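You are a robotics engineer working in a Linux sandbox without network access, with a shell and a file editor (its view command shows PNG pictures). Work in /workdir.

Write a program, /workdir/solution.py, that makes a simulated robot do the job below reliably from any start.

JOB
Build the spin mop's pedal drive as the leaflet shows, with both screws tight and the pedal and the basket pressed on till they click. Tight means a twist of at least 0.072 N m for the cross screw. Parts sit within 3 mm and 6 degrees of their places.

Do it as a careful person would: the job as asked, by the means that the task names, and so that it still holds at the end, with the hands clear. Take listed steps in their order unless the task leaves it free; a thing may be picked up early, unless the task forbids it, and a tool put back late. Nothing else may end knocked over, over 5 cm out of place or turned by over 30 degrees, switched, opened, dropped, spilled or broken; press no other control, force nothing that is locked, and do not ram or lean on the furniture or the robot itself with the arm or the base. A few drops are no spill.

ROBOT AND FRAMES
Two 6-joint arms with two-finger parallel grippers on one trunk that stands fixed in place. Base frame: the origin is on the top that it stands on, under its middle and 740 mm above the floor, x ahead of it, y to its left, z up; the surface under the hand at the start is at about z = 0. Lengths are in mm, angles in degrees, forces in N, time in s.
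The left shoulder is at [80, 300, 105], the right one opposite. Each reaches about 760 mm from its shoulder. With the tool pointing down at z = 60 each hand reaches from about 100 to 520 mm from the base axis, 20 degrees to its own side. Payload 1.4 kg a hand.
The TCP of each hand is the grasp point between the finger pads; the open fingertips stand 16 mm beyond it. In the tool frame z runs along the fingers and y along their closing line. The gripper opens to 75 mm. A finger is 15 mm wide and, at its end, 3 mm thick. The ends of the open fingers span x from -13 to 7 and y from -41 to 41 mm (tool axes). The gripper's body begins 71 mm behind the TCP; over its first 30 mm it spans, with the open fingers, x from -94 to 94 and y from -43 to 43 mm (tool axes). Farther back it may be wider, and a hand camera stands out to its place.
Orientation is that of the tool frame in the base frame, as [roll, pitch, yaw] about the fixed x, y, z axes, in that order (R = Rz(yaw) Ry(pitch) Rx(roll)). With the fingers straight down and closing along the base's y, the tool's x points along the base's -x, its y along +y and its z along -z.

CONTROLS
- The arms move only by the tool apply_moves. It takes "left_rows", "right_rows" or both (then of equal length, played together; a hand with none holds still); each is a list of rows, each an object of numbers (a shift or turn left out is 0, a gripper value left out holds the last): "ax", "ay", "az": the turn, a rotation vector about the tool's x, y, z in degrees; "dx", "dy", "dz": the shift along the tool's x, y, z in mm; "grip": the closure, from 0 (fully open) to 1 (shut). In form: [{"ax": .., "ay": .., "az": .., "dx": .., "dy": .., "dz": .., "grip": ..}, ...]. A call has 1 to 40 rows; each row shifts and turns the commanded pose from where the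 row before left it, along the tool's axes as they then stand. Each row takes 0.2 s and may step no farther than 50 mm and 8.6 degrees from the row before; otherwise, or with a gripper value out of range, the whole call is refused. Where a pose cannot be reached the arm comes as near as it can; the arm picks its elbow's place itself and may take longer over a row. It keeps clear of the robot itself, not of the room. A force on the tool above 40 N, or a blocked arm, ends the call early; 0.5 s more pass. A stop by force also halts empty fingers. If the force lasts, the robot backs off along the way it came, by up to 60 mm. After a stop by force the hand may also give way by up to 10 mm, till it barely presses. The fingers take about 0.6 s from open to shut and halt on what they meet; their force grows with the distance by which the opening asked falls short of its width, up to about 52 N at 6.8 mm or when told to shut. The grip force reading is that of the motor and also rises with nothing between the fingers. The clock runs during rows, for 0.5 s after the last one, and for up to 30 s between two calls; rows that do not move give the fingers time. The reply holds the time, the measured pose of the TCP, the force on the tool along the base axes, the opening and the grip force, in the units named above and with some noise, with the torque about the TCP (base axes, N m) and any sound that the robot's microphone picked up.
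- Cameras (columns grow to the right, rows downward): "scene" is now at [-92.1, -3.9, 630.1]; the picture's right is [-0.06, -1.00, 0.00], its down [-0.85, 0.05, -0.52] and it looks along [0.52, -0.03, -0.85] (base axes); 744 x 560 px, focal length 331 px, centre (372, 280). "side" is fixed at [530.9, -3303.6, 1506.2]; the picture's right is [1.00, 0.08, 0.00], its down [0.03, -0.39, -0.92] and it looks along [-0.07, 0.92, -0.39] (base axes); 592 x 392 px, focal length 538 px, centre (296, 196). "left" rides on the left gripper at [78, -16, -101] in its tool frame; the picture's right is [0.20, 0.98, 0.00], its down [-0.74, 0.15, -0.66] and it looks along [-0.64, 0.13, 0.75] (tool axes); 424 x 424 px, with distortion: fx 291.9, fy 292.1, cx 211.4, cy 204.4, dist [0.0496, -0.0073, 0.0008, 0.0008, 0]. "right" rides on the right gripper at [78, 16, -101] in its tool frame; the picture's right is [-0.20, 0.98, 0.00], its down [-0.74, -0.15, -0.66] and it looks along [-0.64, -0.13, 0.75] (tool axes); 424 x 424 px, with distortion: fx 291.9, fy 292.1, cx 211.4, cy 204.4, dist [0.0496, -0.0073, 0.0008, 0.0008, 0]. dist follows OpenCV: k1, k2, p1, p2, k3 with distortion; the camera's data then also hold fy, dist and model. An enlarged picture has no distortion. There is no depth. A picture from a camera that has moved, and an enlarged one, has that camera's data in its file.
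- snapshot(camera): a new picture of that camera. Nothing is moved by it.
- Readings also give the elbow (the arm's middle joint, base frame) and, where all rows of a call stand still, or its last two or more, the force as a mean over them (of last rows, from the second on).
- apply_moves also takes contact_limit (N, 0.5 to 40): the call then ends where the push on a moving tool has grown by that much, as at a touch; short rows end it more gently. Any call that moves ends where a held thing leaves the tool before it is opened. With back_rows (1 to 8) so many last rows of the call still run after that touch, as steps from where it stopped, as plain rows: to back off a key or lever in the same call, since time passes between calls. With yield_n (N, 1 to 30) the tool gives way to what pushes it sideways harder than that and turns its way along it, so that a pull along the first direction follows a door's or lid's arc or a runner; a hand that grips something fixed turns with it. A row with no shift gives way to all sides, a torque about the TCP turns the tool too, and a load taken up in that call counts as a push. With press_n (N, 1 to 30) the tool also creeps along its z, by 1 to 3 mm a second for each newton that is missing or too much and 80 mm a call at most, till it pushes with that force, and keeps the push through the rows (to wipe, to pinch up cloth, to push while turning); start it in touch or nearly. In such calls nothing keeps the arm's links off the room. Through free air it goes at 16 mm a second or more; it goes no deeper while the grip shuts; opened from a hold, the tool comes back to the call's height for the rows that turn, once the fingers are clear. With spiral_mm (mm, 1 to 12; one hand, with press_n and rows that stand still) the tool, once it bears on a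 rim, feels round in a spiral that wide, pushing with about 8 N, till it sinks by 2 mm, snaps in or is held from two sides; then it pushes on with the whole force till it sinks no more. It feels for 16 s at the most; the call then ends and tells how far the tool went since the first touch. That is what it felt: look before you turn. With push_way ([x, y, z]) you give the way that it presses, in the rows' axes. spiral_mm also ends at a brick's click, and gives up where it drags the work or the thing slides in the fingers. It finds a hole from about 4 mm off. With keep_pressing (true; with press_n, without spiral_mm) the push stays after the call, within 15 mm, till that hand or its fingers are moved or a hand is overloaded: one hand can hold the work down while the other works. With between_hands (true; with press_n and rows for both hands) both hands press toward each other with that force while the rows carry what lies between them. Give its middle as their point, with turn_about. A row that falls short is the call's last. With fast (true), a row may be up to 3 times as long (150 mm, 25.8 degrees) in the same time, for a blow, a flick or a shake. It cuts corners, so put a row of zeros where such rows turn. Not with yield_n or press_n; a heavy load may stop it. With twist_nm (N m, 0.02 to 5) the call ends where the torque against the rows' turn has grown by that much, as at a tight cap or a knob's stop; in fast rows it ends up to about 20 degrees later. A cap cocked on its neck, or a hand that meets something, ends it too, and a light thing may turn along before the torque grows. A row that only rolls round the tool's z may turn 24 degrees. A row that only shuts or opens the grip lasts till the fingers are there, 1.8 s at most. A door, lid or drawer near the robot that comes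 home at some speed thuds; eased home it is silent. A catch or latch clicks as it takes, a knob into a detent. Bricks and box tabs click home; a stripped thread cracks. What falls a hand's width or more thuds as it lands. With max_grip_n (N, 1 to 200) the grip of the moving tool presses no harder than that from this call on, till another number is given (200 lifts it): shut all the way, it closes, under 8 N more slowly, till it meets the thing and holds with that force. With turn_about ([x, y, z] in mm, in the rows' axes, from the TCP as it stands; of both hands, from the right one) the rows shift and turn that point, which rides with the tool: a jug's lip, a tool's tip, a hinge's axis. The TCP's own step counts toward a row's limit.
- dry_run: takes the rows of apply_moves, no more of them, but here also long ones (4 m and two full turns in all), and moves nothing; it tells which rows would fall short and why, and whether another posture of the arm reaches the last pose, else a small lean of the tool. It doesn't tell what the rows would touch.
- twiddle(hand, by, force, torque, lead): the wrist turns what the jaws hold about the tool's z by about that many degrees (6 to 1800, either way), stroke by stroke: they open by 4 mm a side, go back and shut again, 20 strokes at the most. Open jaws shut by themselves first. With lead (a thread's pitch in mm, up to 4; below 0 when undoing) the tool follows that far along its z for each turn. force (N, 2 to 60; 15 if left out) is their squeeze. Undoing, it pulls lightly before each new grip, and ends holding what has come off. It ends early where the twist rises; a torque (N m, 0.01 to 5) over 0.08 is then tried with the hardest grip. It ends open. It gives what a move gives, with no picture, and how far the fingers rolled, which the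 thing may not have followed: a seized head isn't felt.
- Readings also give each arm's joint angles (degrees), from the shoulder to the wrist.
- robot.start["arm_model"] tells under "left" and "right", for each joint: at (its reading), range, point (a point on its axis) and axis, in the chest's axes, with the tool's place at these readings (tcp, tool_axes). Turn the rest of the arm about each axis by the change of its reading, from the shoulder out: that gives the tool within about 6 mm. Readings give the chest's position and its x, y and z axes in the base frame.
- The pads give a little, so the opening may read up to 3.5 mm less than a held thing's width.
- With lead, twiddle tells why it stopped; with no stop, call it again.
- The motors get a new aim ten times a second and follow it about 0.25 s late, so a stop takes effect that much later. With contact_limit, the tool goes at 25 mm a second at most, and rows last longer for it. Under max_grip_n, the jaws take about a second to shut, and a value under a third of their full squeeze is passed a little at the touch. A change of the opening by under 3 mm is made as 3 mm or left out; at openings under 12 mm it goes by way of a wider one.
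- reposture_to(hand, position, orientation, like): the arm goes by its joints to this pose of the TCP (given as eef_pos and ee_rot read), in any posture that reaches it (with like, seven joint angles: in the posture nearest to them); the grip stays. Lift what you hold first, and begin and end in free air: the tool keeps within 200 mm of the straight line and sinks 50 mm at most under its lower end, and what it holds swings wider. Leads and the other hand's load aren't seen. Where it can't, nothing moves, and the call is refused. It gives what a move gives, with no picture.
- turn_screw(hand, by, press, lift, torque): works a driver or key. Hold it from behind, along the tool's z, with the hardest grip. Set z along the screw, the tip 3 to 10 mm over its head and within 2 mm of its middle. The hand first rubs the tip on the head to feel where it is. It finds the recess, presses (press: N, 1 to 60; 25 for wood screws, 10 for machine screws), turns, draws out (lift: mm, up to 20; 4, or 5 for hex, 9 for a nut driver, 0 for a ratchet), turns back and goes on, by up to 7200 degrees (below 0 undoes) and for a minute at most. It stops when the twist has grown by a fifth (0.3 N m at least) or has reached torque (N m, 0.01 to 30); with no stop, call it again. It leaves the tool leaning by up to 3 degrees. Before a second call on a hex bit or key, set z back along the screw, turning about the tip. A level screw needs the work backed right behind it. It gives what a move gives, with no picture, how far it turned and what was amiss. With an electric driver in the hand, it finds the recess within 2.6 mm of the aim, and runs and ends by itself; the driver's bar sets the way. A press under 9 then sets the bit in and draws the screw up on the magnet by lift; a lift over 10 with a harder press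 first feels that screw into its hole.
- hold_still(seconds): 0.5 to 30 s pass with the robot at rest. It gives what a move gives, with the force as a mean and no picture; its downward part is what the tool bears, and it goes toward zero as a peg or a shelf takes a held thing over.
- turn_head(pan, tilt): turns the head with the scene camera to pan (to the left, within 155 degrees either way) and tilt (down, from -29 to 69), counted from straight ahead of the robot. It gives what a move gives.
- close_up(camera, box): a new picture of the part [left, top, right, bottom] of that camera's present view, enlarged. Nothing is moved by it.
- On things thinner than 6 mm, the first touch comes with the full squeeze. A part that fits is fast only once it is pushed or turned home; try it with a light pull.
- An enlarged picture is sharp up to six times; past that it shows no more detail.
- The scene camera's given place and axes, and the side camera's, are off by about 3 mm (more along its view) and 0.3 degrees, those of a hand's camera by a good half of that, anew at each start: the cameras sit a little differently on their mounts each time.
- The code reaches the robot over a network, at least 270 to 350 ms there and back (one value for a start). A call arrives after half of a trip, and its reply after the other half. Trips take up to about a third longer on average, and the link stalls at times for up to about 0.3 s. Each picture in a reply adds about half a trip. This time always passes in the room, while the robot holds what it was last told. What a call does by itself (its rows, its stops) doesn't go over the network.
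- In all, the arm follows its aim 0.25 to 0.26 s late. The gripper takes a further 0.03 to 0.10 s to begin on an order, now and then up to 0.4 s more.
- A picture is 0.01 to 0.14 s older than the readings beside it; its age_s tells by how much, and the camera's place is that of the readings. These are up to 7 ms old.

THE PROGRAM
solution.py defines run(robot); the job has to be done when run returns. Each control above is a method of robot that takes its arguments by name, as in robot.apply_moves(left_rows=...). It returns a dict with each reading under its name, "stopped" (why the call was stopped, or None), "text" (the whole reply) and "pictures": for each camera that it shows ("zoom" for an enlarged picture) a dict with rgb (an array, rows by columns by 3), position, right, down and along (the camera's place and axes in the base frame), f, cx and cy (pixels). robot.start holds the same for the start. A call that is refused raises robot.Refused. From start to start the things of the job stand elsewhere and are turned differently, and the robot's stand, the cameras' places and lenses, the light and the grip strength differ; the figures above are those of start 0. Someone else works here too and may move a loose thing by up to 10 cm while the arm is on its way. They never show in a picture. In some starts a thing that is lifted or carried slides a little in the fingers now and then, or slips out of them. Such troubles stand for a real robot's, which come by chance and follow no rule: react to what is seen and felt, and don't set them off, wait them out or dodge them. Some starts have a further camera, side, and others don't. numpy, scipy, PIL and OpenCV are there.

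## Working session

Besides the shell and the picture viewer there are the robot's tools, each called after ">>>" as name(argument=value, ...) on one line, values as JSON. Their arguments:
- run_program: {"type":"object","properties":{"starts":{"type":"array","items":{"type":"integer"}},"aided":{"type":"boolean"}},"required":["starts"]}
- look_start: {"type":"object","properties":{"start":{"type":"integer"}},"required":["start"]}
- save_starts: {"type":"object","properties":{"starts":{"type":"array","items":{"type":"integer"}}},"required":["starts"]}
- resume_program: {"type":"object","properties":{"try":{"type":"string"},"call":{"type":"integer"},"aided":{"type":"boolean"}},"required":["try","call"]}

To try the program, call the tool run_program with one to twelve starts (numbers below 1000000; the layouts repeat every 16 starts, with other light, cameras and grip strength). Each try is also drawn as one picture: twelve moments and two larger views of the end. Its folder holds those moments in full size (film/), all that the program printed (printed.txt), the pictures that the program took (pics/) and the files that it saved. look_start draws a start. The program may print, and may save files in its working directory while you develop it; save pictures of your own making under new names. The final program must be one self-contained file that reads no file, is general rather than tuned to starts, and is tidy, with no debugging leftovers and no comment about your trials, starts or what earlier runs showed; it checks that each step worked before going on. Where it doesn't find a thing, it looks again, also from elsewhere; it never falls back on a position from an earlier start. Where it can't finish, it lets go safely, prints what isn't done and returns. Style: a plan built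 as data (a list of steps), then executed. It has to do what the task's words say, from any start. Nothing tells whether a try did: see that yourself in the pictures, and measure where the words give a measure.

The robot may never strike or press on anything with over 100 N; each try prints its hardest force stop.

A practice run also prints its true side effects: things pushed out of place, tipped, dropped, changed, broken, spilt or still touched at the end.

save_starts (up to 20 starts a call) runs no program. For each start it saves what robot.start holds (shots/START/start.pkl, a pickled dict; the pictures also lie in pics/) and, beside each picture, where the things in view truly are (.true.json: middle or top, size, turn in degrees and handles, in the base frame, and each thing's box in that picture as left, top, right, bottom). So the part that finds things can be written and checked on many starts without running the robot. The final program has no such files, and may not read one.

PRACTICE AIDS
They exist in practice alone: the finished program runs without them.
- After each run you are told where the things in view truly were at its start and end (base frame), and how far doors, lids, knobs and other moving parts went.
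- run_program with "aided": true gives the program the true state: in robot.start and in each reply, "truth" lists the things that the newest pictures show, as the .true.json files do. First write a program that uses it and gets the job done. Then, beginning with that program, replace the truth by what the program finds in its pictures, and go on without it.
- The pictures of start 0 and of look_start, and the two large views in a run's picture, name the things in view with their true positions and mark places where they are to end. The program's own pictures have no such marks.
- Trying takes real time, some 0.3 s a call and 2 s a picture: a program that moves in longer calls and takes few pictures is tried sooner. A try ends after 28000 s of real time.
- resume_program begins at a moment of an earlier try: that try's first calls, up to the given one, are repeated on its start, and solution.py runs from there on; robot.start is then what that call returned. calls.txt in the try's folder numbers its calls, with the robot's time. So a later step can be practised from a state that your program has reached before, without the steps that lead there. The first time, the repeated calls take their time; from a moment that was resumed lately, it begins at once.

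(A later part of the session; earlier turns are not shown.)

```bash
cd /workdir && cat src/k_hand.py src/l_hand.py
```

```text
# ---------------------------------------------------------------- choosing how to hold a thing

@dataclass
class Hold:
    """A way to move a thing: the arm, the grasp, the tool's pose in the thing's frame and the thing's pose at the end."""
    cost: float
    arm: Arm = None
    grasp: Grasp = None
    tool: np.ndarray = None
    goal: np.ndarray = None


def cheapest(holds):
    return min(holds, key=lambda hold: hold.cost, default=Hold(np.inf))


def backed_off(thing, tools, height):
    """The tool's poses, drawn back along the fingers till their tips are so high over the thing."""
    top = carry(thing.pose, thing.kind.shape.corners)[:, 2].max()
    return tools @ shift(z=np.maximum(top + height - carry(tools, FINGERTIP)[..., 2], 0) / np.minimum(tools[..., 2, 2], -0.3))


def awkward(arm, tools, others):
    """The cost of working at these poses, from which the tool must also get to the other ones."""
    q = arm.joints_for(tools)
    return strain(q) + 0.3 * strain(arm.joints_for(others)) + 2 * lean_of(tools @ pose(DOWN)) ** 2 + np.fmax(q[..., 1] - 0.9, 0)


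def goal_costs(arm, goals, grasp, which, lift):
    """The cost of letting a thing down to each goal, and of swinging it there, with each of these poses of a grasp."""
    swung = (goals[..., None, :, :] @ (spin(angle) @ grasp.poses[which]) for angle in radians(grasp.swings[::2]))
    return np.mean([awkward(arm, tools, raised(tools, lift)) for tools in swung], axis=0)


class Chooser(Mover):
    """Weighs the ways in which the hands could take a thing and set it down."""
    GAP, LET_GO, DETOUR = 5.0, 2.0, 4.0

    def crowded(self, arm, obstacles, tools, others, width):
        """The cost of having little room at these poses and on the way to the other ones."""
        ends = arm.joints_for(tools), arm.joints_for(others)
        room = np.min([self.room(arm, obstacles, ends[0] + share * (ends[1] - ends[0]), width) for share in (0, 0.4, 1)], axis=0)
        return np.where(room > -7, np.exp(-np.maximum(room, -7) / 2.5), np.inf)

    def pick_costs(self, arm, thing, grasp):
        """The cost of each of the grasp's poses; those that are askew or near one that has failed cost more."""
        tools = thing.pose @ grasp.poses
        looks = backed_off(thing, tools, 30)
        costs = awkward(arm, tools, looks) + 4 * np.abs(grasp.poses[:, 2, 1]) + 8 * np.abs(tools[:, 2, 1])
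        can = np.isfinite(costs)
        if can.any():
            costs[can] += self.crowded(arm, self.obstacles(arm, thing), tools[can], looks[can], grasp.width + 2 * self.GAP)
        for hand, tool in thing.tried:
            costs += 3 * (hand == arm.hand) * np.exp(-(norm(to_twist(inv(tool) @ tools)[:, 3:], axis=1) / 0.6) ** 2)
        return costs

    def ways(self, thing, grasps):
        """For each arm and grasp, the cost of taking the thing with each pose. A thing in a hand can only stay as it is held."""
        if not isinstance(thing.parent, Arm):
            return {(arm, grasp): self.pick_costs(arm, thing, grasp) for arm in self.arms.values() for grasp in grasps}
        held = [replace(grasp) for grasp in grasps if grasp.width == thing.parent.grasp.width]
        for grasp in held:
            grasp.poses = inv(thing.place)[None]
        return {(thing.parent, grasp): np.zeros(1) for grasp in held}

    def best_hold(self, arm, thing, grasp, pick_costs, goals, lift):
        """The arm's cheapest way to take the thing and to let it down by 'lift' mm to one of the goals."""
        can, best = np.flatnonzero(np.isfinite(pick_costs)), Hold(np.inf)
        costs = pick_costs[can] + goal_costs(arm, goals, grasp, can, lift)
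        order = np.argsort(costs, axis=None)[:min(np.isfinite(costs).sum(), 1500)]
        obstacles = self.obstacles(arm, thing)
        for first in range(0, len(order), 100):
            i, j = np.unravel_index(order[first:first + 100], costs.shape)
            if costs[i[0], j[0]] > best.cost:
                break
            tools = goals[i] @ spin(radians(grasp.swings))[:, None] @ grasp.poses[can[j]]
            total = costs[i, j] + self.crowded(arm, obstacles, tools, raised(tools, lift), grasp.width + 2 * self.LET_GO).max(0)
            k = np.argmin(total)
            if total[k] < best.cost:
                best = Hold(total[k], arm, grasp, grasp.poses[can[j[k]]], goals[i[k]])
        return best

    def choose_hold(self, thing, goals, lift, grasp):
        return cheapest(self.best_hold(arm, thing, way, costs, goals, lift) for (arm, way), costs in self.ways(thing, [grasp]).items())

    def room_at(self, thing, spots):
        """The room that the thing would have around it if it lay at these poses."""
        cell, corner = 5.0, np.array([-100.0, -700.0])
        grid = np.dstack([np.dstack(np.indices((180, 280))) * cell + corner, np.full((180, 280), 20.0)])
        rooms = self.obstacles(self.arms["left"], thing).room(grid, 0, over_table=False)
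        i, j = np.moveaxis(((carry(spots, thing.kind.footprint)[..., :2] - corner) / cell).round().clip(0, [179, 279]).astype(int), -1, 0)
        return rooms[i, j].min(1)

    def free_spots(self, thing, turns):
        """Poses in which the thing could lie on the table clear of all else, and the room that it would have there."""
        lying = pose(at=-carry(thing.kind.lie, thing.kind.shape.centre) * [1, 1, 0]) @ thing.kind.lie
        x, y = (axis.ravel() for axis in np.mgrid[140:480:20, -440:441:20])
        spots = (shift(x, y)[:, None] @ spin(np.linspace(0, 2 * pi, turns, endpoint=False)) @ lying).reshape(-1, 4, 4)
        room = self.room_at(thing, spots)
        return spots[room > 22], room[room > 22]

    def choose_relay(self, thing, goals, lift, last):
        """The best hold for laying the thing down on the table somewhere, from where the grasp 'last' takes it to a goal."""
        spots, room = self.free_spots(thing, 4 if last.yaws is ANY_WAY else 18)
        some = self.dice.permutation(len(spots))[:1200]
        spots, room, start = spots[some], room[some], (thing.place, thing.parent, thing.spot)
        picks = self.ways(thing, thing.kind.grasps)

        def costs_at_spots(arm, grasp, before):
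            few = np.argsort(before)[:24]
            tools = spots[:, None] @ grasp.poses[few]
            return (awkward(arm, tools, raised(tools, 40)) + before[few]).min(1)

        costs = np.min([costs_at_spots(*way, before) for way, before in picks.items()], axis=0) + np.exp(2 - room / 15)
        costs += np.min([costs_at_spots(arm, last, goal_costs(arm, goals, last, ..., lift).min(0)) for arm in self.arms.values()], axis=0)
        holds, tried, thing.tried = [], thing.tried, []
        for spot in spots[np.argsort(costs)[:min(20, np.isfinite(costs).sum())]]:
            holds.append(cheapest(self.best_hold(arm, thing, grasp, before, spot[None], 40) for (arm, grasp), before in picks.items()))
            thing.put(spot)
            holds[-1].cost += self.choose_hold(thing, goals, lift, last).cost + self.DETOUR
            thing.place, thing.parent, thing.spot = start
        thing.tried = tried
        return cheapest(holds)
# ---------------------------------------------------------------- taking and setting down

class Lost(Trouble):
    """A thing is not where it was thought to be."""

    def __init__(self, thing):
        super().__init__(f"the {thing.name} is not where it was seen")
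        self.thing = thing


class Missing(Trouble):
    """A thing was not found in any view."""


class Handler(Chooser):
    """Picks things up and brings them somewhere."""
    IN_HAND, ASTRAY = doubt([1.2, 0.5, 1.0], [1.5, 3, 3]), doubt([2, 2, 2], 4)

    def in_sight(self, arm, thing, tool):
        """The share of the thing's edges that the hand's camera would have in sight with the tool at this pose."""
        lens = self.lenses[arm.hand]
        lens.pose = tool @ self.model.mount(arm.hand)
        others = [(fingers(arm.width), tool)] + ([(arm.load.kind.shape, tool @ arm.load.place)] if arm.load else [])
        others += [(rider.kind.shape, rider.pose) for rider in self.known(thing) if rider.root is thing]
        return Edges(lens, thing.kind.shape, thing.pose, others, 100).share

    def peephole(self, arm, thing, tool):
        """A posture near this pose of the tool from which the camera sees the thing past the load."""
        angles = np.arange(12) * pi / 6
        tools = np.concatenate([[tool]] + [shift(far * cos(angles), far * sin(angles), 4) @ tool for far in (40, 80, 120, 160)])
        q = arm.joints_for(tools)
        if self.in_sight(arm, thing, tool) > 0.25:
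            return q[0]
        can = np.flatnonzero(np.isfinite(strain(q)))
        can = can[self.room(arm, self.obstacles(arm), q[can], arm.width, arm.load) > 6] if len(can) else can
        return q[max(can, default=0, key=lambda k: min(self.in_sight(arm, thing, tools[k]), 0.4) - norm(tools[k] - tool) / 1000)]

    def see(self, arm, thing, reach):
        """Looks at a thing on the table, unless the fingers or their load hide it."""
        if self.in_sight(arm, thing, arm.pose) > 0.2 and not any(self.sight(arm.hand, thing, far) for far in (reach, 2 * reach + 6)):
            raise Lost(thing)

    def see_spring(self, view):
        """Finds how the spring lies on its rest, and how its coil is turned."""
        spring, rest = self.things["spring"], self.things["rest"]
        others, rolls = self.hiding(view, spring, spring.middle), radians(np.arange(0, 360, 24))
        starts = rest.pose @ shift(x=np.array([-1, 1])[:, None], z=SPRING_ON_REST) @ spin(rolls, 1)
        found = max((fit(view, spring_shape(), T, doubt([0.6, 0.2, 0.2], [0.5, 8, 1]), 0.6, others, rest.pose[:3, :3])
                     for T in starts.reshape(-1, 4, 4)), key=lambda f: f.merit)
        place = inv(rest.pose) @ found.pose
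        say('spring', found.merit, place[:3, 3], degrees(np.arctan2(place[0, 2], place[2, 2])))
        if found.merit < 0.4:
            raise Lost(spring)
        spring.kind.shape, spring.place = spring_shape(np.arctan2(place[0, 2], place[2, 2])), shift(np.clip(place[0, 3], -1, 1), 0, SPRING_ON_REST)

    def see_before_pick(self, arm, thing, reach):
        self.see(arm, thing.root, reach)
        if thing.parent:
            view = self.picture(arm.hand, thing.middle, thing.kind.shape.radius + 6)
            if thing.parent.name == "rest":
                self.see_spring(view)
            elif not self.sight_rider(view, thing, [thing.pose], 3, self.ASTRAY):
                raise Lost(thing)

    def see_load(self, arm):
        """Finds how the load sits in the fingers."""
        thing = arm.load
        for reach, spread in ((3, self.IN_HAND), (10, 4 * self.IN_HAND)):
            view = self.picture(arm.hand, thing.middle, thing.kind.shape.radius + reach + 3)
            if arm.grips and self.sight_rider(view, thing, [thing.pose], reach, spread):
                return
        arm.check_grip()

    def reach_for(self, thing, hold):
        """Brings the open fingers around the thing. Fingertips that are to be near the table feel their way down to it."""
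        arm, grasp = hold.arm, hold.grasp
        pinch, width = carry(inv(hold.tool), grasp.centre), grasp.width + 2 * self.GAP
        self.acquaint(arm)
        thing.tried.append((arm.hand, thing.pose @ hold.tool))
        if (thing.pose @ hold.tool)[2, 0] < -0.45:
            self.travel(arm, self.vantage(arm, thing.middle, (170, 220)), width)
            self.see_before_pick(arm, thing, 12)
        self.travel(arm, arm.joints_for(backed_off(thing, thing.pose @ hold.tool, 30)), width)
        self.see_before_pick(arm, thing, 12)
        arm.hover(thing.pose @ hold.tool, 14)
        self.see_before_pick(arm, thing, 4)
        target = thing.pose @ hold.tool
        arm.settle(target, pinch, within=0.6)
        short = arm.sink(raised(target, -6), pinch, 1.0) - 6 if isinstance(grasp, HeadGrasp) else arm.sink(target, pinch)
        arm.relax()
        say('pick short', short, 'miss', carry(inv(target) @ arm.pose, pinch) - pinch)

    def pick(self, thing, hold):
        arm, grasp = hold.arm, hold.grasp
        if arm.load is thing:
            return
        self.reach_for(thing, hold)
        if thing.home is None:
            thing.home = thing.kind.resting(thing.pose)
        arm.grasp = grasp
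        arm.set_fingers(0, grasp.force)
        say('closed', arm.width)
        if not arm.grips:
            self.withdraw(arm, thing, self.GAP)
            raise Trouble(f"the fingers missed the {thing.name}")
        held = inv(arm.pose) @ thing.pose
        twist = to_twist(held @ hold.tool)[3:] * [0, 1, 0]
        arm.load = thing
        thing.put(pose(at=carry(held, grasp.centre) * [1, 0, 1]) @ from_twist(np.r_[0, 0, 0, twist])
                  @ pose(at=-carry(inv(hold.tool), grasp.centre)) @ inv(hold.tool), arm)
        arm.line(raised(arm.pose, 25), 8)
        self.see_load(arm)

    def withdraw(self, arm, thing, gap):
        arm.relax()
        arm.set_fingers(arm.grasp.width + 2 * gap)
        arm.rise(12)
        arm.line(backed_off(thing, arm.pose, 25), 6)

    def let_go(self, arm, parent):
        thing, arm.load = arm.load, None
        thing.put(inv(parent.pose) @ thing.pose if parent else thing.kind.resting(thing.pose), parent)
        self.withdraw(arm, thing, self.LET_GO)

    def lay_down(self, arm, place):
        thing = arm.load
        self.travel(arm, arm.joints_for(raised(place, 40) @ inv(thing.place)))
        self.see_load(arm)
        arm.hover(place @ inv(thing.place), 9)
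        arm.sink(raised(place, -4) @ inv(thing.place), np.zeros(3), 1.0)
        self.let_go(arm, None)
        thing.tried.clear()
        self.see(arm, thing, 8)

    def put_aside(self, arm):
        """Lays the load on the handiest free place of the table."""
        thing = arm.load
        spots, room = self.free_spots(thing, 18)
        tools = spots @ inv(thing.place)
        costs = awkward(arm, tools, raised(tools, 40)) + np.exp(2 - room / 15) + norm(spots[:, :3, 3] - thing.middle, axis=1) / 300
        few = np.argsort(costs)[:min(200, np.isfinite(costs).sum())]
        if not len(few):
            raise Trouble(f"there is no room to lay the {thing.name} down")
        costs = costs[few] + self.crowded(arm, self.obstacles(arm), tools[few], raised(tools[few], 40), arm.width + 2 * self.LET_GO)
        tried = list(thing.tried)
        self.lay_down(arm, spots[few[np.argmin(costs)]])
        thing.tried = tried

    def stand_up(self, thing):
        """Sets a toppled thing down so nearly upright that it rights itself."""
        upward = Rotation.from_rotvec(unit(np.cross(thing.pose[:3, 2], UP)) * (lean_of(thing.pose) - radians(22))).as_matrix()
        spots = self.dice.permutation(self.free_spots(thing, 12)[0])[:800]
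        grasp = replace(thing.kind.grasps[0], depth=6.3, tilts=(50, -50, 57, -57, 64, -64, 70, -70))
        hold = self.choose_hold(thing, spots @ pose(upward @ thing.pose[:3, :3], 6 * UP), 40, grasp)
        say('stand up', hold.cost)
        if hold.arm is None:
            raise Trouble(f"no hand can stand the {thing.name} up")
        self.pick(thing, hold)
        self.lay_down(hold.arm, hold.goal)

    def fetch(self, thing, goals, lift, grasp):
        """Takes the thing in a hand so that it can get to one of the goals, by way of the table if need be."""
        if thing.askew and lean_of(thing.pose @ inv(thing.kind.lie)) > radians(60):
            self.stand_up(thing)
        for _ in range(3):
            hold = self.choose_hold(thing, goals, lift, grasp)
            relay = self.choose_relay(thing, goals, lift, grasp) if hold.cost > thing.kind.patience else Hold(np.inf)
            say(thing.name, 'direct', hold.cost, 'relay', relay.cost)
            if hold.cost < relay.cost:
                self.pick(thing, hold)
                return hold
            if relay.cost == np.inf:
                break
            self.pick(thing, relay)
            self.lay_down(relay.arm, relay.goal)
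        raise Trouble(f"no hand can bring the {thing.name} to its place")
```

```bash
cd /workdir && cat src/m_job.py
```

```text
# ---------------------------------------------------------------- putting the drive together

@dataclass
class Step:
    """One line of the plan: what is done with which part, and what shows that it has worked, if the action does not see to that.
    The part's seat is given on its host, with the number of turns about z that suit it alike, the height over it at which the part
    first meets something, the height from which it is let down, the part that it must fit to, and how far off it may end."""
    text: str
    action: object
    check: object
    part: str
    host: str = "housing"
    seat: tuple = None
    turns: int = 1
    entry: float = 0.0
    lift: float = 0.0
    mate: str = None
    play: tuple = (2.5, 2.5, 3.0)
    grasp: Grasp = None


class Builder(Handler):
    """Puts the parts in their places."""
    SEATED, LOOSE = doubt([1.5, 1.5, 0.2], [0.2, 0.2, 2]), doubt([1.5, 1.5, 2], [1.5, 1.5, 3])
    NUDGES = (0, 0), (0, 0), (0.9, 0), (-0.9, 0), (0, 0.9), (0, -0.9)

    def __init__(self, robot, plan):
        super().__init__(robot)
        self.plan = plan

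    def seats(self, step):
        """The poses on its host in which a part fits to its mate as that now lies."""
        at, phase = np.array(step.seat, float), 0.0
        mate = self.things.get(step.mate)
        if mate and mate.parent is self.things[step.host]:
            yaw = yaw_of(mate.place)
            phase = {"spindle": pi + pi / 12 - yaw * 22 / 12, "white gear": pi / 28 - (yaw - pi) * 10 / 28,
                     "basket": yaw + SQUARE_PHASE, "pedal": yaw}.get(step.part, 0.0)
            if step.part == "spring":
                at[1] = (carry(mate.place, [0, 57, 0])[1] + INNER_WALL) / 2
            if step.part in ("pedal", "basket"):
                at[:2] = carry(mate.place, [*(PEG if step.part == "pedal" else (0, 0)), 0])[:2]
        return shift(*at) @ spin(phase + np.linspace(0, 2 * pi, step.turns, endpoint=False))

    def seat(self, step):
        """That seat which is turned most like the part."""
        seats, now = self.seats(step), inv(self.things[step.host].pose) @ self.things[step.part].pose
        return seats[np.argmin(np.abs(wrap(yaw_of(seats) - yaw_of(now))))]

    def offset(self, step):
        """The part's shift and turn from its seat."""
        return to_twist(inv(self.things[step.host].pose @ self.seat(step)) @ self.things[step.part].pose)

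    # ------------------------------------------------------------ the work's place

    def step_costs(self, step, sites):
        """Roughly how awkward a step would be with the housing at these poses; any hold can be had by way of the table."""
        thing, seats = self.things[step.part], self.seats(step)
        grasp = step.grasp or thing.kind.grasps[0]
        every = 2 if len(seats) > 30 else max(1, len(seats) // 4)
        goals, costs = sites[:, None] @ shift(z=COVER_SEAT * (step.host == "cover")) @ seats[::every], []
        for arm in self.arms.values():
            picks = np.full(len(grasp.poses), np.inf) if thing.root.place is None else self.pick_costs(arm, thing, grasp)
            picks = np.minimum(picks, thing.kind.patience - 1)
            few = np.argsort(picks)[:10 if grasp.yaws is ANY_WAY else None]
            costs.append(np.concatenate([(picks[few] + goal_costs(arm, goals[k:k + 40], grasp, few, step.lift)).min((1, 2))
                                         for k in range(0, len(goals), 40)]))
        return np.min(costs, axis=0).clip(0, 40)

    def draw_near(self, step):
        """Sets the housing where the hands can best work on it."""
        housing = self.things[step.part]
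        sites, room = self.free_spots(housing, 12)
        some = self.dice.permutation(len(sites))[:900]
        sites, costs = sites[some], np.exp(3.2 - room[some] / 14)
        if not housing.parent:
            sites, costs = np.r_[[housing.pose], sites], np.r_[-3, costs]
        for later in (later for later in self.plan if later.seat):
            likely = costs < costs.min() + 15
            costs[likely], costs[~likely] = costs[likely] + self.step_costs(later, sites[likely]), np.inf
        order = np.argsort(costs)
        say('sites', len(sites), 'stay', costs[0], 'best', costs[order[:3]], sites[order[0]][:2, 3], degrees(yaw_of(sites[order[0]])), [round(self.step_costs(s, sites[order[:1]])[0], 1) for s in self.plan if s.seat])
        for k in order[:30]:
            if k == 0 and not housing.parent:
                return
            hold = self.choose_hold(housing, sites[k][None], 40, housing.kind.grasps[0])
            if hold.cost < 12:
                self.pick(housing, hold)
                return self.lay_down(hold.arm, hold.goal)
        hold = self.fetch(housing, sites[order[:5]], 40, housing.kind.grasps[0])
        self.lay_down(hold.arm, hold.goal)

    # ------------------------------------------------------------ looking at the work

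    def looks_at(self, thing, slants=(12, 62)):
        """Three views of a part on the assembly, the first from where the working hand is if that will do."""
        arm = self.arms[self.working]
        arm = self.other(arm) if arm.load else arm
        for again in range(3):
            local = carry(inv(self.camera(arm.hand)), thing.middle)
            slant = degrees(np.arccos(unit(self.camera(arm.hand)[:3, 3] - thing.middle)[2]))
            if again or norm(local) > 260 or norm(local[:2]) > 0.6 * local[2] or slant < slants[0]:
                self.travel(arm, self.vantage(arm, thing.middle, (160, 210), 2.0 * again, slants))
            self.see(arm, thing.root, 6)
            yield self.picture(arm.hand, thing.middle, thing.kind.shape.radius + 8)

    def is_seated(self, step):
        """Whether the part is seen to lie on its seat."""
        thing, host = self.things[step.part], self.things[step.host]
        if thing.parent is not host:
            return False
        seat = self.seat(step)
        for view in self.looks_at(thing):
            if self.sight_rider(view, thing, [host.pose @ seat, thing.pose], 4, self.LOOSE):
                off = to_twist(inv(seat) @ thing.place)
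                say('seated?', rel(self, step))
                if (np.abs(off[:3]) < step.play).all() and norm(off[3:5]) * thing.kind.shape.radius < 3:
                    thing.place = seat @ flat(off[0], off[1], off[5])
                    return True
        return False

    def is_closed(self, step):
        """Whether the cover is seen to lie low and level on the housing. From then on it is the cover that shows where both are."""
        cover, housing, arm = self.things[step.part], self.things[step.host], self.arms[self.working]
        for again in range(3 * (cover.parent is housing)):
            self.travel(arm, self.vantage(arm, carry(housing.pose, [-20, -20, 40]), (210, 270), 2.0 * again))
            view = self.picture(arm.hand, housing.middle, 120)
            top = self.fitted(view, cover, [housing.pose @ shift(*step.seat), *cover.turned(UP, 6)], 10, doubt(3, 2))
            under = self.fitted(view, housing, [top.pose @ inv(shift(*step.seat))], 5, doubt(2, 2))
            askew = abs(yaw_of(inv(under.pose) @ top.pose)) * (under.merit > 0.5)
            say('cover', top.merit, under.merit, top.pose[2, 3], degrees(lean_of(top.pose)), to_twist(inv(under.pose) @ top.pose) * [1, 1, 1, 57.3, 57.3, 57.3])
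            if top.merit > self.GOOD:
                cover.place = inv(housing.pose) @ top.pose
                if top.pose[2, 3] < COVER_SEAT + 2 and lean_of(top.pose) < radians(1.1) and askew < radians(2.5):
                    cover.kind.lie = shift(*step.seat)
                    cover.put(top.pose)
                    housing.put(inv(cover.kind.lie), cover)
                    break
        return housing.parent is cover

    def is_fast(self, step):
        return self.things[step.part].fast and self.things[step.part].parent is self.things[step.host]

    def inspect_mate(self, step):
        """Finds how the part lies that the step's part must fit to."""
        mate = self.things[step.mate]
        turns = spin(radians(np.r_[0:45:6, -42:0:6] if step.part == "basket" else np.zeros(1)))
        if not any(self.sight_rider(view, mate, mate.pose @ turns, 3, self.SEATED) for view in self.looks_at(mate)):
            raise Trouble(f"the {mate.name} cannot be made out")

    # ------------------------------------------------------------ putting parts in

    def over(self, arm, step, height, nudge=(0, 0)):
        """The tool's pose that has the load so high over its seat."""
        return raised(self.things[step.host].pose @ shift(*nudge) @ self.seat(step), height) @ inv(arm.load.place)

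    def bring(self, step):
        """Fetches the part and holds it over its seat. Gives the arm."""
        thing, host = self.things[step.part], self.things[step.host]
        if step.mate and thing.parent is not host:
            self.inspect_mate(step)
        hold = self.fetch(thing, host.pose @ self.seats(step), step.lift, step.grasp or thing.kind.grasps[0])
        arm, seat = hold.arm, inv(host.pose) @ hold.goal
        self.travel(arm, self.peephole(arm, host.root, raised(hold.goal, step.lift) @ inv(thing.place)))
        self.see_load(arm)
        self.see(arm, host.root, 8)
        if norm(thing.pose[:2, 3] - hold.goal[:2, 3]) > 20:
            arm.line(raised(host.pose @ seat, step.lift) @ inv(thing.place))
        say(step.part, arm.hand, 'tilt', degrees(lean_of(arm.pose @ pose(DOWN))), 'q', degrees(arm.q).round())
        return arm

    def line_up(self, arm, step, height, nudge=(0, 0)):
        """Brings the load to where the shoulder alone lets it down to this height over its seat."""
        arm.hover(self.over(arm, step, height, nudge), 6)
        self.see(arm, self.things[step.host].root, 4)
        arm.settle(self.over(arm, step, height, nudge), arm.load.place[:3, 3], arm.load.kind.shape.radius)
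        say('lined up', height, rel(self, step))

    def sink_to(self, arm, step, height):
        """Lets the load down towards this height over its seat, and gives the height at which it stays."""
        stays = height + arm.sink(self.over(arm, step, height), arm.load.place[:3, 3])
        say('sunk', height, rel(self, step), arm.force)
        arm.check_grip()
        return stays

    def thread_on(self, arm, step, depth, beyond=3.0):
        """Lets the load down till it is that deep past its first contact, trying anew while it catches on something."""
        for nudge in self.NUDGES:
            self.line_up(arm, step, step.entry, nudge)
            if self.sink_to(arm, step, step.entry - depth - beyond) < step.entry - depth:
                return
            arm.rise(8)
            self.see_load(arm)
        raise Trouble(f"the {step.part} does not go into its place")

    def lay_bar(self, step):
        """Lets the bar into its channel and slides it to the front stop, which leaves room for the spring."""
        arm = self.bring(step)
        self.thread_on(arm, step, 2.5)
        arm.line(self.over(arm, step, 0.2, (0, -4.5)), 1.5, free=False)
        self.let_go(arm, self.things[step.host])

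    def lay_spring(self, step):
        """Lays the spring behind the bar. One that can only be taken by its ends is let go a few mm over its seat."""
        spring, housing = self.things[step.part], self.things[step.host]
        across, endwise = (self.choose_hold(spring, housing.pose @ self.seats(step), step.lift, grasp) for grasp in spring.kind.grasps)
        if across.cost > 25 and endwise.cost < spring.kind.patience:
            step = replace(step, seat=np.add(step.seat, [0, 0, 4]), entry=step.entry - 4, grasp=spring.kind.grasps[1])
        arm = self.bring(step)
        self.thread_on(arm, step, step.entry - 2)
        self.let_go(arm, housing)

    def jiggle(self, arm, step, turns, pivot=(0, 0, 0)):
        """Lets the threaded load down, turning it to and fro about its pivot where it sticks, and gives the height at which it stays.
        'turns' has for some heights the angles, in degrees, that are tried while it is above them."""
        height = self.sink_to(arm, step, -3)
        for level, angle in [(level, angle) for level, angles in turns.items() for angle in radians(angles)]:
            if height > level:
                about = pose(at=carry(arm.load.pose, pivot))
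                arm.line(raised(about @ spin(angle) @ inv(about) @ arm.pose, -2.5), 12, free=False)
                height = self.sink_to(arm, step, -3)
        return height

    def mount_gear(self, step):
        """Threads a gear on its pin, and turns it while its teeth stand on those of its neighbours."""
        arm = self.bring(step)
        self.thread_on(arm, step, 3)
        arm.line(self.over(arm, step, 6), 2.5, free=False)
        self.jiggle(arm, step, {6.5: [7, -14, 25, -36, 45, -50], 3: [2, -4, 4]})
        self.let_go(arm, self.things[step.host])

    def close_cover(self, step):
        """Lets the cover down over the spindle and its collars over the posts."""
        arm = self.bring(step)
        self.thread_on(arm, step, 3)
        arm.line(self.over(arm, step, 7), 2.5, free=False)
        self.jiggle(arm, step, {1.5: [1.5, -3, 4, -5, 6, -7]}, (PINS["spindle"], AXLE_Y, 0))
        self.let_go(arm, self.things[step.host])

    def stand_screw(self, step):
        """Lets a screw slide into its hole."""
        arm = self.bring(step)
        self.thread_on(arm, step, 2, 2)
        self.let_go(arm, self.things[step.host])

    def press_in_grip(self, arm, step):
        """Sets the load on its peg and presses ever harder till it clicks or would slide in the fingers."""
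        thing = arm.load
        self.thread_on(arm, step, 2)
        arm.pressed = thing
        _dump(self, step.part + ' on')
        if self.jiggle(arm, step, {5: [5, -10, 16, -22, 29, -36]}) > 5:
            raise Trouble(f"the {step.part} does not slide on its peg")
        posture = arm.joints_for(self.over(arm, step, 1))
        for force in range(8, 25, 4):
            if not thing.fast:
                arm.push(posture, thing.place[:3, 3], force)
                say('press', force, rel(self, step), arm.force, thing.fast)

    def press_on_top(self, arm, thing):
        """Presses on the middle of a thing with the fingertips, ever harder till it clicks."""
        corner = FINGERTIP + 5 * X * np.clip(-10 * arm.pose[2, 0], -1, 1)
        tool = inv(thing.pose) @ pose(arm.pose[:3, :3], carry(thing.pose, PRESSED_AT[thing.name] * UP)) @ pose(at=-corner)
        arm.set_fingers(7)
        self.see(arm, thing.root, 4)
        arm.hover(thing.pose @ tool, 7)
        arm.settle(thing.pose @ tool, corner, within=0.9)
        say('on top', arm.sink(raised(thing.pose @ tool, -5), corner, 1.0) - 5)
        posture = arm.q
        for force in range(16, 37, 5):
            if not thing.fast:
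                arm.push(posture, corner, force)
                say('press on top', force, carry(inv(thing.pose) @ arm.pose, corner), arm.force, thing.fast)
        arm.relax()
        arm.rise(8)
        arm.line(backed_off(thing, arm.pose, 25), 6)

    def press_on(self, step):
        """Presses a part on its square peg. One that has borne more than any such fit takes need only be seen in its place."""
        thing, host = self.things[step.part], self.things[step.host]
        if not thing.fast:
            self.press_in_grip(self.bring(step), step)
        arm = self.arms[self.working]
        if arm.load:
            self.let_go(arm, host)
        thing.put(self.seat(step), host)
        if not thing.fast:
            self.press_on_top(arm, thing)
            thing.fast = thing.fast or self.is_seated(step)
```

```bash
cd /workdir && cat src/n_screw.py src/o_work.py src/y_plan.py src/z_run.py
```

```text
# ---------------------------------------------------------------- the screws

SCREW_HOME, SCREW_RUN = COVER_TOP - SCREW_SHANK, 4.8


def twirling(swing):
    """The grasp that turns a standing screw by its head, through so many degrees either way."""
    return Grasp((0, 0, SCREW_SHANK), 0, 9.2, (0,), (0,), force=22, swings=tuple(np.linspace(swing, -swing, 5)))


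class Fitter(Builder):
    """Runs the screws down with the fingers and tightens them with the screwdriver. The assembly stands free, so
    a screw that can go no further turns it along; pressed down by the screwdriver, that takes about twice the twist asked for."""
    RECESS, TIGHT = 2.5, 0.13
    WHOLE_RUN, LONGEST_RUN = 6 * 2 * pi, 7.4 * 2 * pi

    def follow_turn(self, camera, screw):
        """Finds the assembly anew, which may have turned along with a screw, and gives that clockwise turn."""
        cover, about = screw.root, pose(at=screw.middle)
        before = cover.kind.resting(cover.pose)
        view = self.picture(camera, cover.middle, cover.kind.shape.radius + 20)
        starts = about @ spin(-radians(np.r_[0:28:2.5, -2.5])) @ inv(about) @ before
        found = self.fitted(view, cover, starts, 8, doubt([3, 3, 1.5], [0.7, 0.7, 3]))
        if found.merit > self.GOOD and found.share > 0.12:
            cover.put(found.pose)
        return -wrap(yaw_of(cover.pose) - yaw_of(before))

    # ------------------------------------------------------------ with the fingers

    def at_head(self, step, turned, offset):
        """The tool's poses that have the fingertips so turned, and so far from where the screw stands in the cover."""
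        return pose(turned, carry(self.things[step.host].pose, [*step.seat[:2], COVER_TOP]) + offset) @ pose(at=-FINGERTIP)

    def off_head(self, arm, step, level):
        """How far the fingertips are from the screw, at this height over the cover."""
        return arm.pose[:3, 3] - self.at_head(step, arm.pose[:3, :3], level * UP)[:3, 3]

    def feel_cover(self, arm, step, turned):
        """Lets the open fingers down around the screw's head, with care. Gives the height at which they seem to meet the cover."""
        arm.hover(self.at_head(step, turned, 0), 13)
        self.follow_turn(arm.hand, self.things[step.part])
        arm.settle(self.at_head(step, turned, 0), FINGERTIP, within=1.2)
        return arm.sink(self.at_head(step, turned, -7 * UP), FINGERTIP, 0.9) - 7

    def twirl(self, arm, step, swing, berth):
        """Turns the pinched screw clockwise through one stroke, and draws it back towards its berth meanwhile.
        Near the end it turns a little at a time, till the assembly turns along."""
        screw = self.things[step.part]
        angles = np.linspace(0, radians(2 * swing), int(np.ceil(swing / 4)) + 1)[1:]
        at = carry(arm.pose, FINGERTIP - 0.7 * X * (self.off_head(arm, step, 0) @ arm.pose[:3, 0]))
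        ways = at + np.outer(angles / angles[-1], np.r_[np.clip(berth - screw.middle[:2], -3, 3), 0])
        path = arm.joints_for(pose(turn(2, -angles), ways) @ pose(at=-at) @ arm.pose)
        while len(path) and not screw.fast:
            rows = int(np.clip((self.WHOLE_RUN - screw.wound) / angles[0], 1, len(path)))
            screw.wound += rows * angles[0]
            screw.place = shift(*step.seat[:2], SCREW_HOME + SCREW_RUN * max(1 - screw.wound / self.WHOLE_RUN, 0))
            arm.follow(path[:rows], free=False)
            path = path[rows:]
            if screw.wound > self.WHOLE_RUN - angles[0]:
                screw.fast = self.follow_turn(arm.hand, screw) > radians(3.5) and rows == 1
                say('  creep', degrees(screw.wound), arm.twist(at), tru(self, arm.hand, screw))

    def run_down(self, step):
        """Turns a standing screw with the fingertips, stroke by stroke, till its head is at the cover."""
        screw, cover = self.things[step.part], self.things[step.host]
        goals, berth = cover.kind.resting(cover.pose) @ self.seats(step), screw.middle[:2]
        hold = cheapest(self.best_hold(arm, screw, twirling(swing), np.array([1000 / swing]), goals, step.lift)
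                        for arm in self.arms.values() for swing in (108, 102, 96, 84, 66, 45))
        if hold.arm is None:
            raise Trouble(f"no hand can turn {screw.name}")
        arm, swing = hold.arm, hold.grasp.swings[0]
        back = (hold.goal @ spin(radians(swing) * cos(np.linspace(pi, 0, 16)[1:])) @ hold.tool)[:, :3, :3]
        self.travel(arm, arm.joints_for(self.at_head(step, back[-1], step.lift * UP)), 20)
        self.see(arm, cover, 8)
        arm.grasp, misses, bias, level = hold.grasp, 0, np.zeros(3), self.feel_cover(arm, step, back[-1])
        while misses < 4:
            arm.set_fingers(0, arm.grasp.force)
            misses = 0 if arm.grips else misses + 1
            say('pinch', level, self.off_head(arm, step, level), arm.width, arm.force)
            if arm.grips:
                self.twirl(arm, step, swing, berth)
            if screw.fast or screw.wound > self.LONGEST_RUN:
                self.withdraw(arm, screw, self.GAP)
                return self.see(arm, cover, 8)
            heights = level + np.minimum(7 + 4 * np.arange(len(back)), 15)
            arm.swoop(arm.joints_for(self.at_head(step, back, np.outer(heights, UP))), self.at_head(step, back[-1], level * UP - bias), 20)
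            self.follow_turn(arm.hand, screw)
            miss = self.off_head(arm, step, level)
            say('stroke', degrees(screw.wound), 'miss', miss, 'bias', bias, arm.force, tru(self, arm.hand, screw))
            bias[:2] += 0.5 * np.clip(miss[:2], -4, 4)
            if misses or norm(miss[:2]) > 2.8 or miss[2] > 1.2 + 0.4 * (screw.place[2, 3] - SCREW_HOME):
                arm.rise(11)
                arm.refresh()
                level = self.feel_cover(arm, step, back[-1])
        raise Trouble(f"the fingers miss the head of {screw.name}")

    def is_down(self, step):
        """Whether the screw has taken the assembly along, or else its head is seen close over the cover."""
        screw, cover = self.things[step.part], self.things[step.host]
        for view in self.looks_at(screw, (35, 62)) if screw.wound > self.LONGEST_RUN and not screw.fast else ():
            if self.sight_rider(view, screw, cover.pose @ shift(*step.seat[:2], SCREW_HOME + np.array([0, 2, 4])), 3, doubt([0.3, 0.3, 2], 1)):
                say('gap', screw.place[:3, 3] - [*step.seat[:2], SCREW_HOME])
                screw.fast, screw.wound = screw.place[2, 3] < SCREW_HOME + 1.2, self.WHOLE_RUN
                break
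        return screw.fast

    # ------------------------------------------------------------ with the screwdriver

    def find_tip(self, view, driver, height=None):
        """Where the view shows the screwdriver's tip, given its height; None if it is not made out."""
        start = driver.pose if height is None else raised(driver.pose, height - driver.pose[2, 3])
        found = locate(view, bit_shape(), [start], 14, doubt([3, 3, 0.1], [3, 3, 0.1]))
        say('  bit', round(found.merit, 2), found.pose[:3, 3] - driver.pose[:3, 3])
        return found.pose[:3, 3] if found.merit > 0.5 else None

    def watch(self, arm, step, height=None):
        """Finds the screw's head and the screwdriver's tip in one picture of the other hand's camera."""
        driver, screw, camera = arm.load, self.things[step.mate], self.other(arm).hand
        arm.check_grip()
        self.follow_turn(camera, screw)
        view = self.picture(camera, driver.pose[:3, 3] + 8 * UP, 55)
        self.sight_rider(view, screw, [screw.root.pose @ shift(*step.seat[:2], SCREW_HOME)], 3, doubt([1.5, 1.5, 0.1], 0.2))
        tip, grip = self.find_tip(view, driver, height), carry(driver.pose, arm.grasp.centre)
        if tip is not None:
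            swing = Rotation.from_rotvec(np.cross(unit(driver.pose[:3, 3] - grip), unit(tip - grip))).as_matrix()
            driver.place = inv(arm.pose) @ pose(swing @ driver.pose[:3, :3], tip)

    def upright(self, arm, step, turned, height, aside=(0, 0)):
        """The tool's poses that have the screwdriver so turned, with its tip so high over the screw's head."""
        return pose(turned, carry(self.things[step.mate].pose, [*aside, SCREW_LENGTH + height])) @ inv(arm.load.place)

    def feel_length(self, arm, step, turned):
        """Finds how far the screwdriver reaches, by touching the cover beside the screw."""
        aside, low = (14, -10 * np.sign(step.seat[1])), SCREW_SHANK - SCREW_LENGTH
        arm.hover(self.upright(arm, step, turned, low, aside), 10)
        self.watch(arm, step)
        if arm.sink(self.upright(arm, step, turned, low - 12, aside), arm.load.place[:3, 3], 1.1) < 1:
            raise Trouble("the screwdriver does not meet the cover")
        arm.relax()
        self.watch(arm, step, carry(self.things[step.mate].pose, [*aside, SCREW_SHANK])[2])
        arm.rise(12)

    def engage(self, arm, step, turned):
        """Sets the bit into the screw's recess."""
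        driver, screw, nudge = arm.load, self.things[step.mate], np.zeros(2)
        for _ in range(8):
            arm.hover(self.upright(arm, step, turned, 0, nudge), 7)
            self.watch(arm, step)
            tip = driver.place[:3, 3]
            arm.settle(self.upright(arm, step, turned, 0, nudge), tip, within=0.9)
            arm.sink(self.upright(arm, step, turned, -self.RECESS - 2, nudge), tip, 0.7)
            arm.push(arm.q, tip, 4)
            view = self.picture(self.other(arm).hand, driver.pose[:3, 3] + 8 * UP, 55)
            seen = self.find_tip(view, driver, screw.pose[2, 3] + SCREW_LENGTH - self.RECESS)
            miss = carry(inv(screw.pose), driver.pose[:3, 3] if seen is None else seen)[:2]
            say('engage', miss, 'felt', carry(inv(screw.pose), driver.pose[:3, 3]) - [0, 0, SCREW_LENGTH])
            if norm(miss) < 3:
                return
            nudge = 0.7 * nudge - 0.3 * np.clip(miss, -2.5, 2.5)
            arm.relax()
            arm.rise(9)
        raise Trouble(f"the bit does not find the recess of {screw.name}")

    def drive(self, arm, step, turns):
        """Turns the engaged bit through one sweep, pressing on it. Tells whether the screw is tight."""
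        driver, screw = arm.load, self.things[step.mate]
        at, tip, force, spun = driver.pose[:3, 3], driver.place[:3, 3], 11, 0.0
        for posture in arm.joints_for(pose(turns, at) @ inv(driver.place)):
            arm.push(posture, tip, force)
            spun += self.follow_turn(self.other(arm).hand, screw)
            say('drive', force, degrees(spun), arm.twist(at), driver.pose[:3, 3] - at, arm.force, tru(self, self.other(arm).hand, screw))
            if spun > radians(4):
                if arm.twist(at) > self.TIGHT or force > 12:
                    return True
                force, spun = 16, radians(1)
        return False

    def tighten(self, step):
        """Tightens a screw with the screwdriver in one hand, while the other hand watches."""
        driver, screw, cover = self.things[step.part], self.things[step.mate], self.things[step.host]
        grasp = driver.kind.grasps[0]
        hold = self.fetch(driver, cover.kind.resting(cover.pose) @ self.seats(step), step.lift, grasp)
        arm, watcher = hold.arm, self.other(hold.arm)
        turns = (hold.goal @ spin(radians(np.linspace(grasp.swings[0], grasp.swings[-1], 14))))[:, :3, :3]
        self.travel(arm, arm.joints_for(self.upright(arm, step, turns[0], step.lift)))
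        arm.station = np.concatenate([arm.joints_for(self.upright(arm, step, turns[[0, 3, 6, 8, 11, 13]], h)) for h in (0, step.lift)])
        self.travel(watcher, self.vantage(watcher, (screw.middle + cover.middle) / 2 + 12 * UP, (200, 450), slants=(35, 60)), 0)
        watcher.station = watcher.q[None]
        self.see(watcher, cover, 8)
        self.watch(arm, step)
        _dump(self, step.mate + ' up')
        self.feel_length(arm, step, turns[0])
        for _ in range(10):
            self.engage(arm, step, turns[0])
            tight = self.drive(arm, step, turns)
            arm.relax()
            arm.rise(step.lift if tight else 12)
            if tight:
                arm.station = watcher.station = None
                return
            arm.follow(arm.joints_for(self.upright(arm, step, turns[::-1], 11)))
        raise Trouble(f"{screw.name} does not get tight")

    def put_back(self, step):
        """Lays a tool where it was taken from."""
        tool = self.things[step.part]
        spots = shift(*np.r_[[[0, 0]], ring(0, 0, 15, 8)].T) @ tool.home
        room = self.room_at(tool, spots)
        hold = self.fetch(tool, spots[room >= min(room.max(), 20)], 40, tool.kind.grasps[-1])
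        self.lay_down(hold.arm, hold.goal)

    def is_back(self, step):
        tool = self.things[step.part]
        if tool.home is None or tool.parent:
            return not tool.parent
        return norm(tool.middle - carry(tool.home, tool.kind.shape.centre)) < 35 and tool.pose[:3, 2] @ tool.home[:3, 2] > cos(radians(20))
# ---------------------------------------------------------------- working through the plan

class Worker(Fitter):
    """Does each step till it has worked, and sorts things out between the attempts."""
    ATTEMPTS = 6

    def find(self, things):
        """Makes sure that it is known where the things are."""
        if any(thing.root.place is None for thing in things):
            self.take_stock(things)
        for thing in things:
            if thing.root.place is None:
                raise Missing(f"the {thing.root.name} is nowhere to be seen")

    def recover(self, step, trouble):
        """Lifts the hands clear after a mishap, and gives up what is no longer known."""
        reply, host = self.robot.hold_still(seconds=0.5), self.things[step.host]
        for arm in self.arms.values():
            arm.read(reply)
            arm.refresh()
            arm.station = None
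            if arm.load and not arm.grips:
                thing, arm.load = arm.load, None
                if step.entry and thing.name != "screwdriver" and norm(self.offset(step)[:2]) < 15:
                    thing.put(self.seat(step), host)
                else:
                    thing.put(None)
            if min(arm.pose[2, 3], arm.load.pose[2, 3] if arm.load else np.inf) < 85:
                with suppress(Trouble, self.robot.Refused):
                    arm.line(raised(arm.pose, 40), 5, free=False)
        if isinstance(trouble, Lost):
            thing = trouble.thing
            place, parent = thing.place, thing.parent
            thing.put(None)
            if parent:
                self.take_stock([thing], 3)
                if thing.place is None:
                    thing.put(place, parent)

    def perform(self, step):
        for attempt in range(self.ATTEMPTS):
            try:
                self.find([self.things[step.part], self.things[step.host]])
                if attempt and step.check and step.check(self, step):
                    return
                step.action(self, step)
                if step.check and not step.check(self, step):
                    raise Trouble(f"the {step.part} is not seen in its place")
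                return
            except Missing:
                raise
            except (Trouble, self.robot.Refused) as trouble:
                print(f"Trying to {step.text}: {trouble}.")
                say('TROUBLE', trouble)
                self.recover(step, trouble)
        raise Trouble(f"{self.ATTEMPTS} attempts have failed")

    def get_ready(self):
        """Finds the things and calibrates both arms on them."""
        self.take_stock([self.things[step.part] for step in self.plan])
        for arm in self.arms.values():
            with suppress(Trouble):
                self.acquaint(arm)

    def wind_up(self):
        """Empties the hands, sees the screwdriver back in its place and folds the arms up."""
        mishaps, back = (Trouble, self.robot.Refused), next(step for step in self.plan if step.action is Fitter.put_back)
        for arm, _ in product(self.arms.values(), range(3)):
            with suppress(*mishaps):
                if arm.load and arm.load.name != back.part:
                    self.put_aside(arm)
        with suppress(*mishaps):
            if self.things[back.part].place is None or not self.is_back(back):
                self.perform(back)
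        for arm in 2 * [self.arms[self.working], self.other(self.arms[self.working])]:
            with suppress(*mishaps):
                if arm.load:
                    self.put_aside(arm)
                self.park(arm)
def screw_steps():
    screws = [(f"screw {k + 1}", post) for k, post in enumerate(POSTS)]
    return [
        *(Step(f"stand {screw} in its hole", Builder.stand_screw, Builder.is_seated, screw, "cover",
               (*post, SCREW_HOME + SCREW_RUN), turns=36, entry=9.2, lift=34) for screw, post in screws),
        *(Step(f"run {screw} down", Fitter.run_down, Fitter.is_down, screw, "cover",
               (*post, SCREW_HOME + SCREW_RUN), turns=36, lift=30, grasp=twirling(90)) for screw, post in screws),
        *(Step(f"tighten {screw}", Fitter.tighten, None, "screwdriver", "cover",
               (*post, COVER_TOP + 1.5), turns=36, lift=30, mate=screw) for screw, post in screws),
        Step("put the screwdriver back", Fitter.put_back, Fitter.is_back, "screwdriver"),
    ]


PLAN = [
    Step("set the housing down within easy reach", Builder.draw_near, None, "housing"),
    Step("lay the toothed bar in its channel", Builder.lay_bar, Builder.is_seated, "bar",
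         seat=(CHANNEL_X, -42, 4.7), entry=7.5, lift=33, play=(2.5, 6, 3)),
    Step("lay the spring behind the bar", Builder.lay_spring, Builder.is_seated, "spring",
         seat=(-52.5, 28, 10.7), turns=2, entry=8, lift=35, mate="bar", play=(2.5, 4, 3.5)),
    Step("put the yellow gear on the middle pin", Builder.mount_gear, Builder.is_seated, "yellow gear",
         seat=(PINS["yellow gear"], AXLE_Y, 4.8), turns=24, entry=27, lift=48),
    Step("put the red spindle on the end pin", Builder.mount_gear, Builder.is_seated, "spindle",
         seat=(PINS["spindle"], AXLE_Y, 4.8), turns=12, entry=22, lift=48, mate="yellow gear"),
    Step("put the white gear on the first pin", Builder.mount_gear, Builder.is_seated, "white gear",
         seat=(PINS["white gear"], AXLE_Y, 4.8), turns=28, entry=27, lift=48, mate="yellow gear"),
    Step("put the cover on", Builder.close_cover, Builder.is_closed, "cover", seat=(0, 0, COVER_SEAT), entry=33, lift=72),
    *screw_steps(),
    Step("press the pedal on till it clicks", Builder.press_on, Builder.is_fast, "pedal",
         seat=(-50.1, -86, 14.25), turns=2, entry=9, lift=36, mate="bar"),
    Step("press the basket on till it clicks", Builder.press_on, Builder.is_fast, "basket",
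         seat=(PINS["spindle"], AXLE_Y, 50.8), turns=4, entry=18, lift=38, mate="spindle"),
]
def run(robot):
    worker, left = Worker(robot, PLAN), list(PLAN)
    try:
        worker.get_ready()
        while left:
            worker.perform(left[0])
            print(f"Done: {left.pop(0).text}.")
    except (Trouble, robot.Refused) as trouble:
        print(f"Giving up: {trouble}.\nNot done: {'; '.join(step.text for step in left)}.")
    finally:
        worker.wind_up()
```

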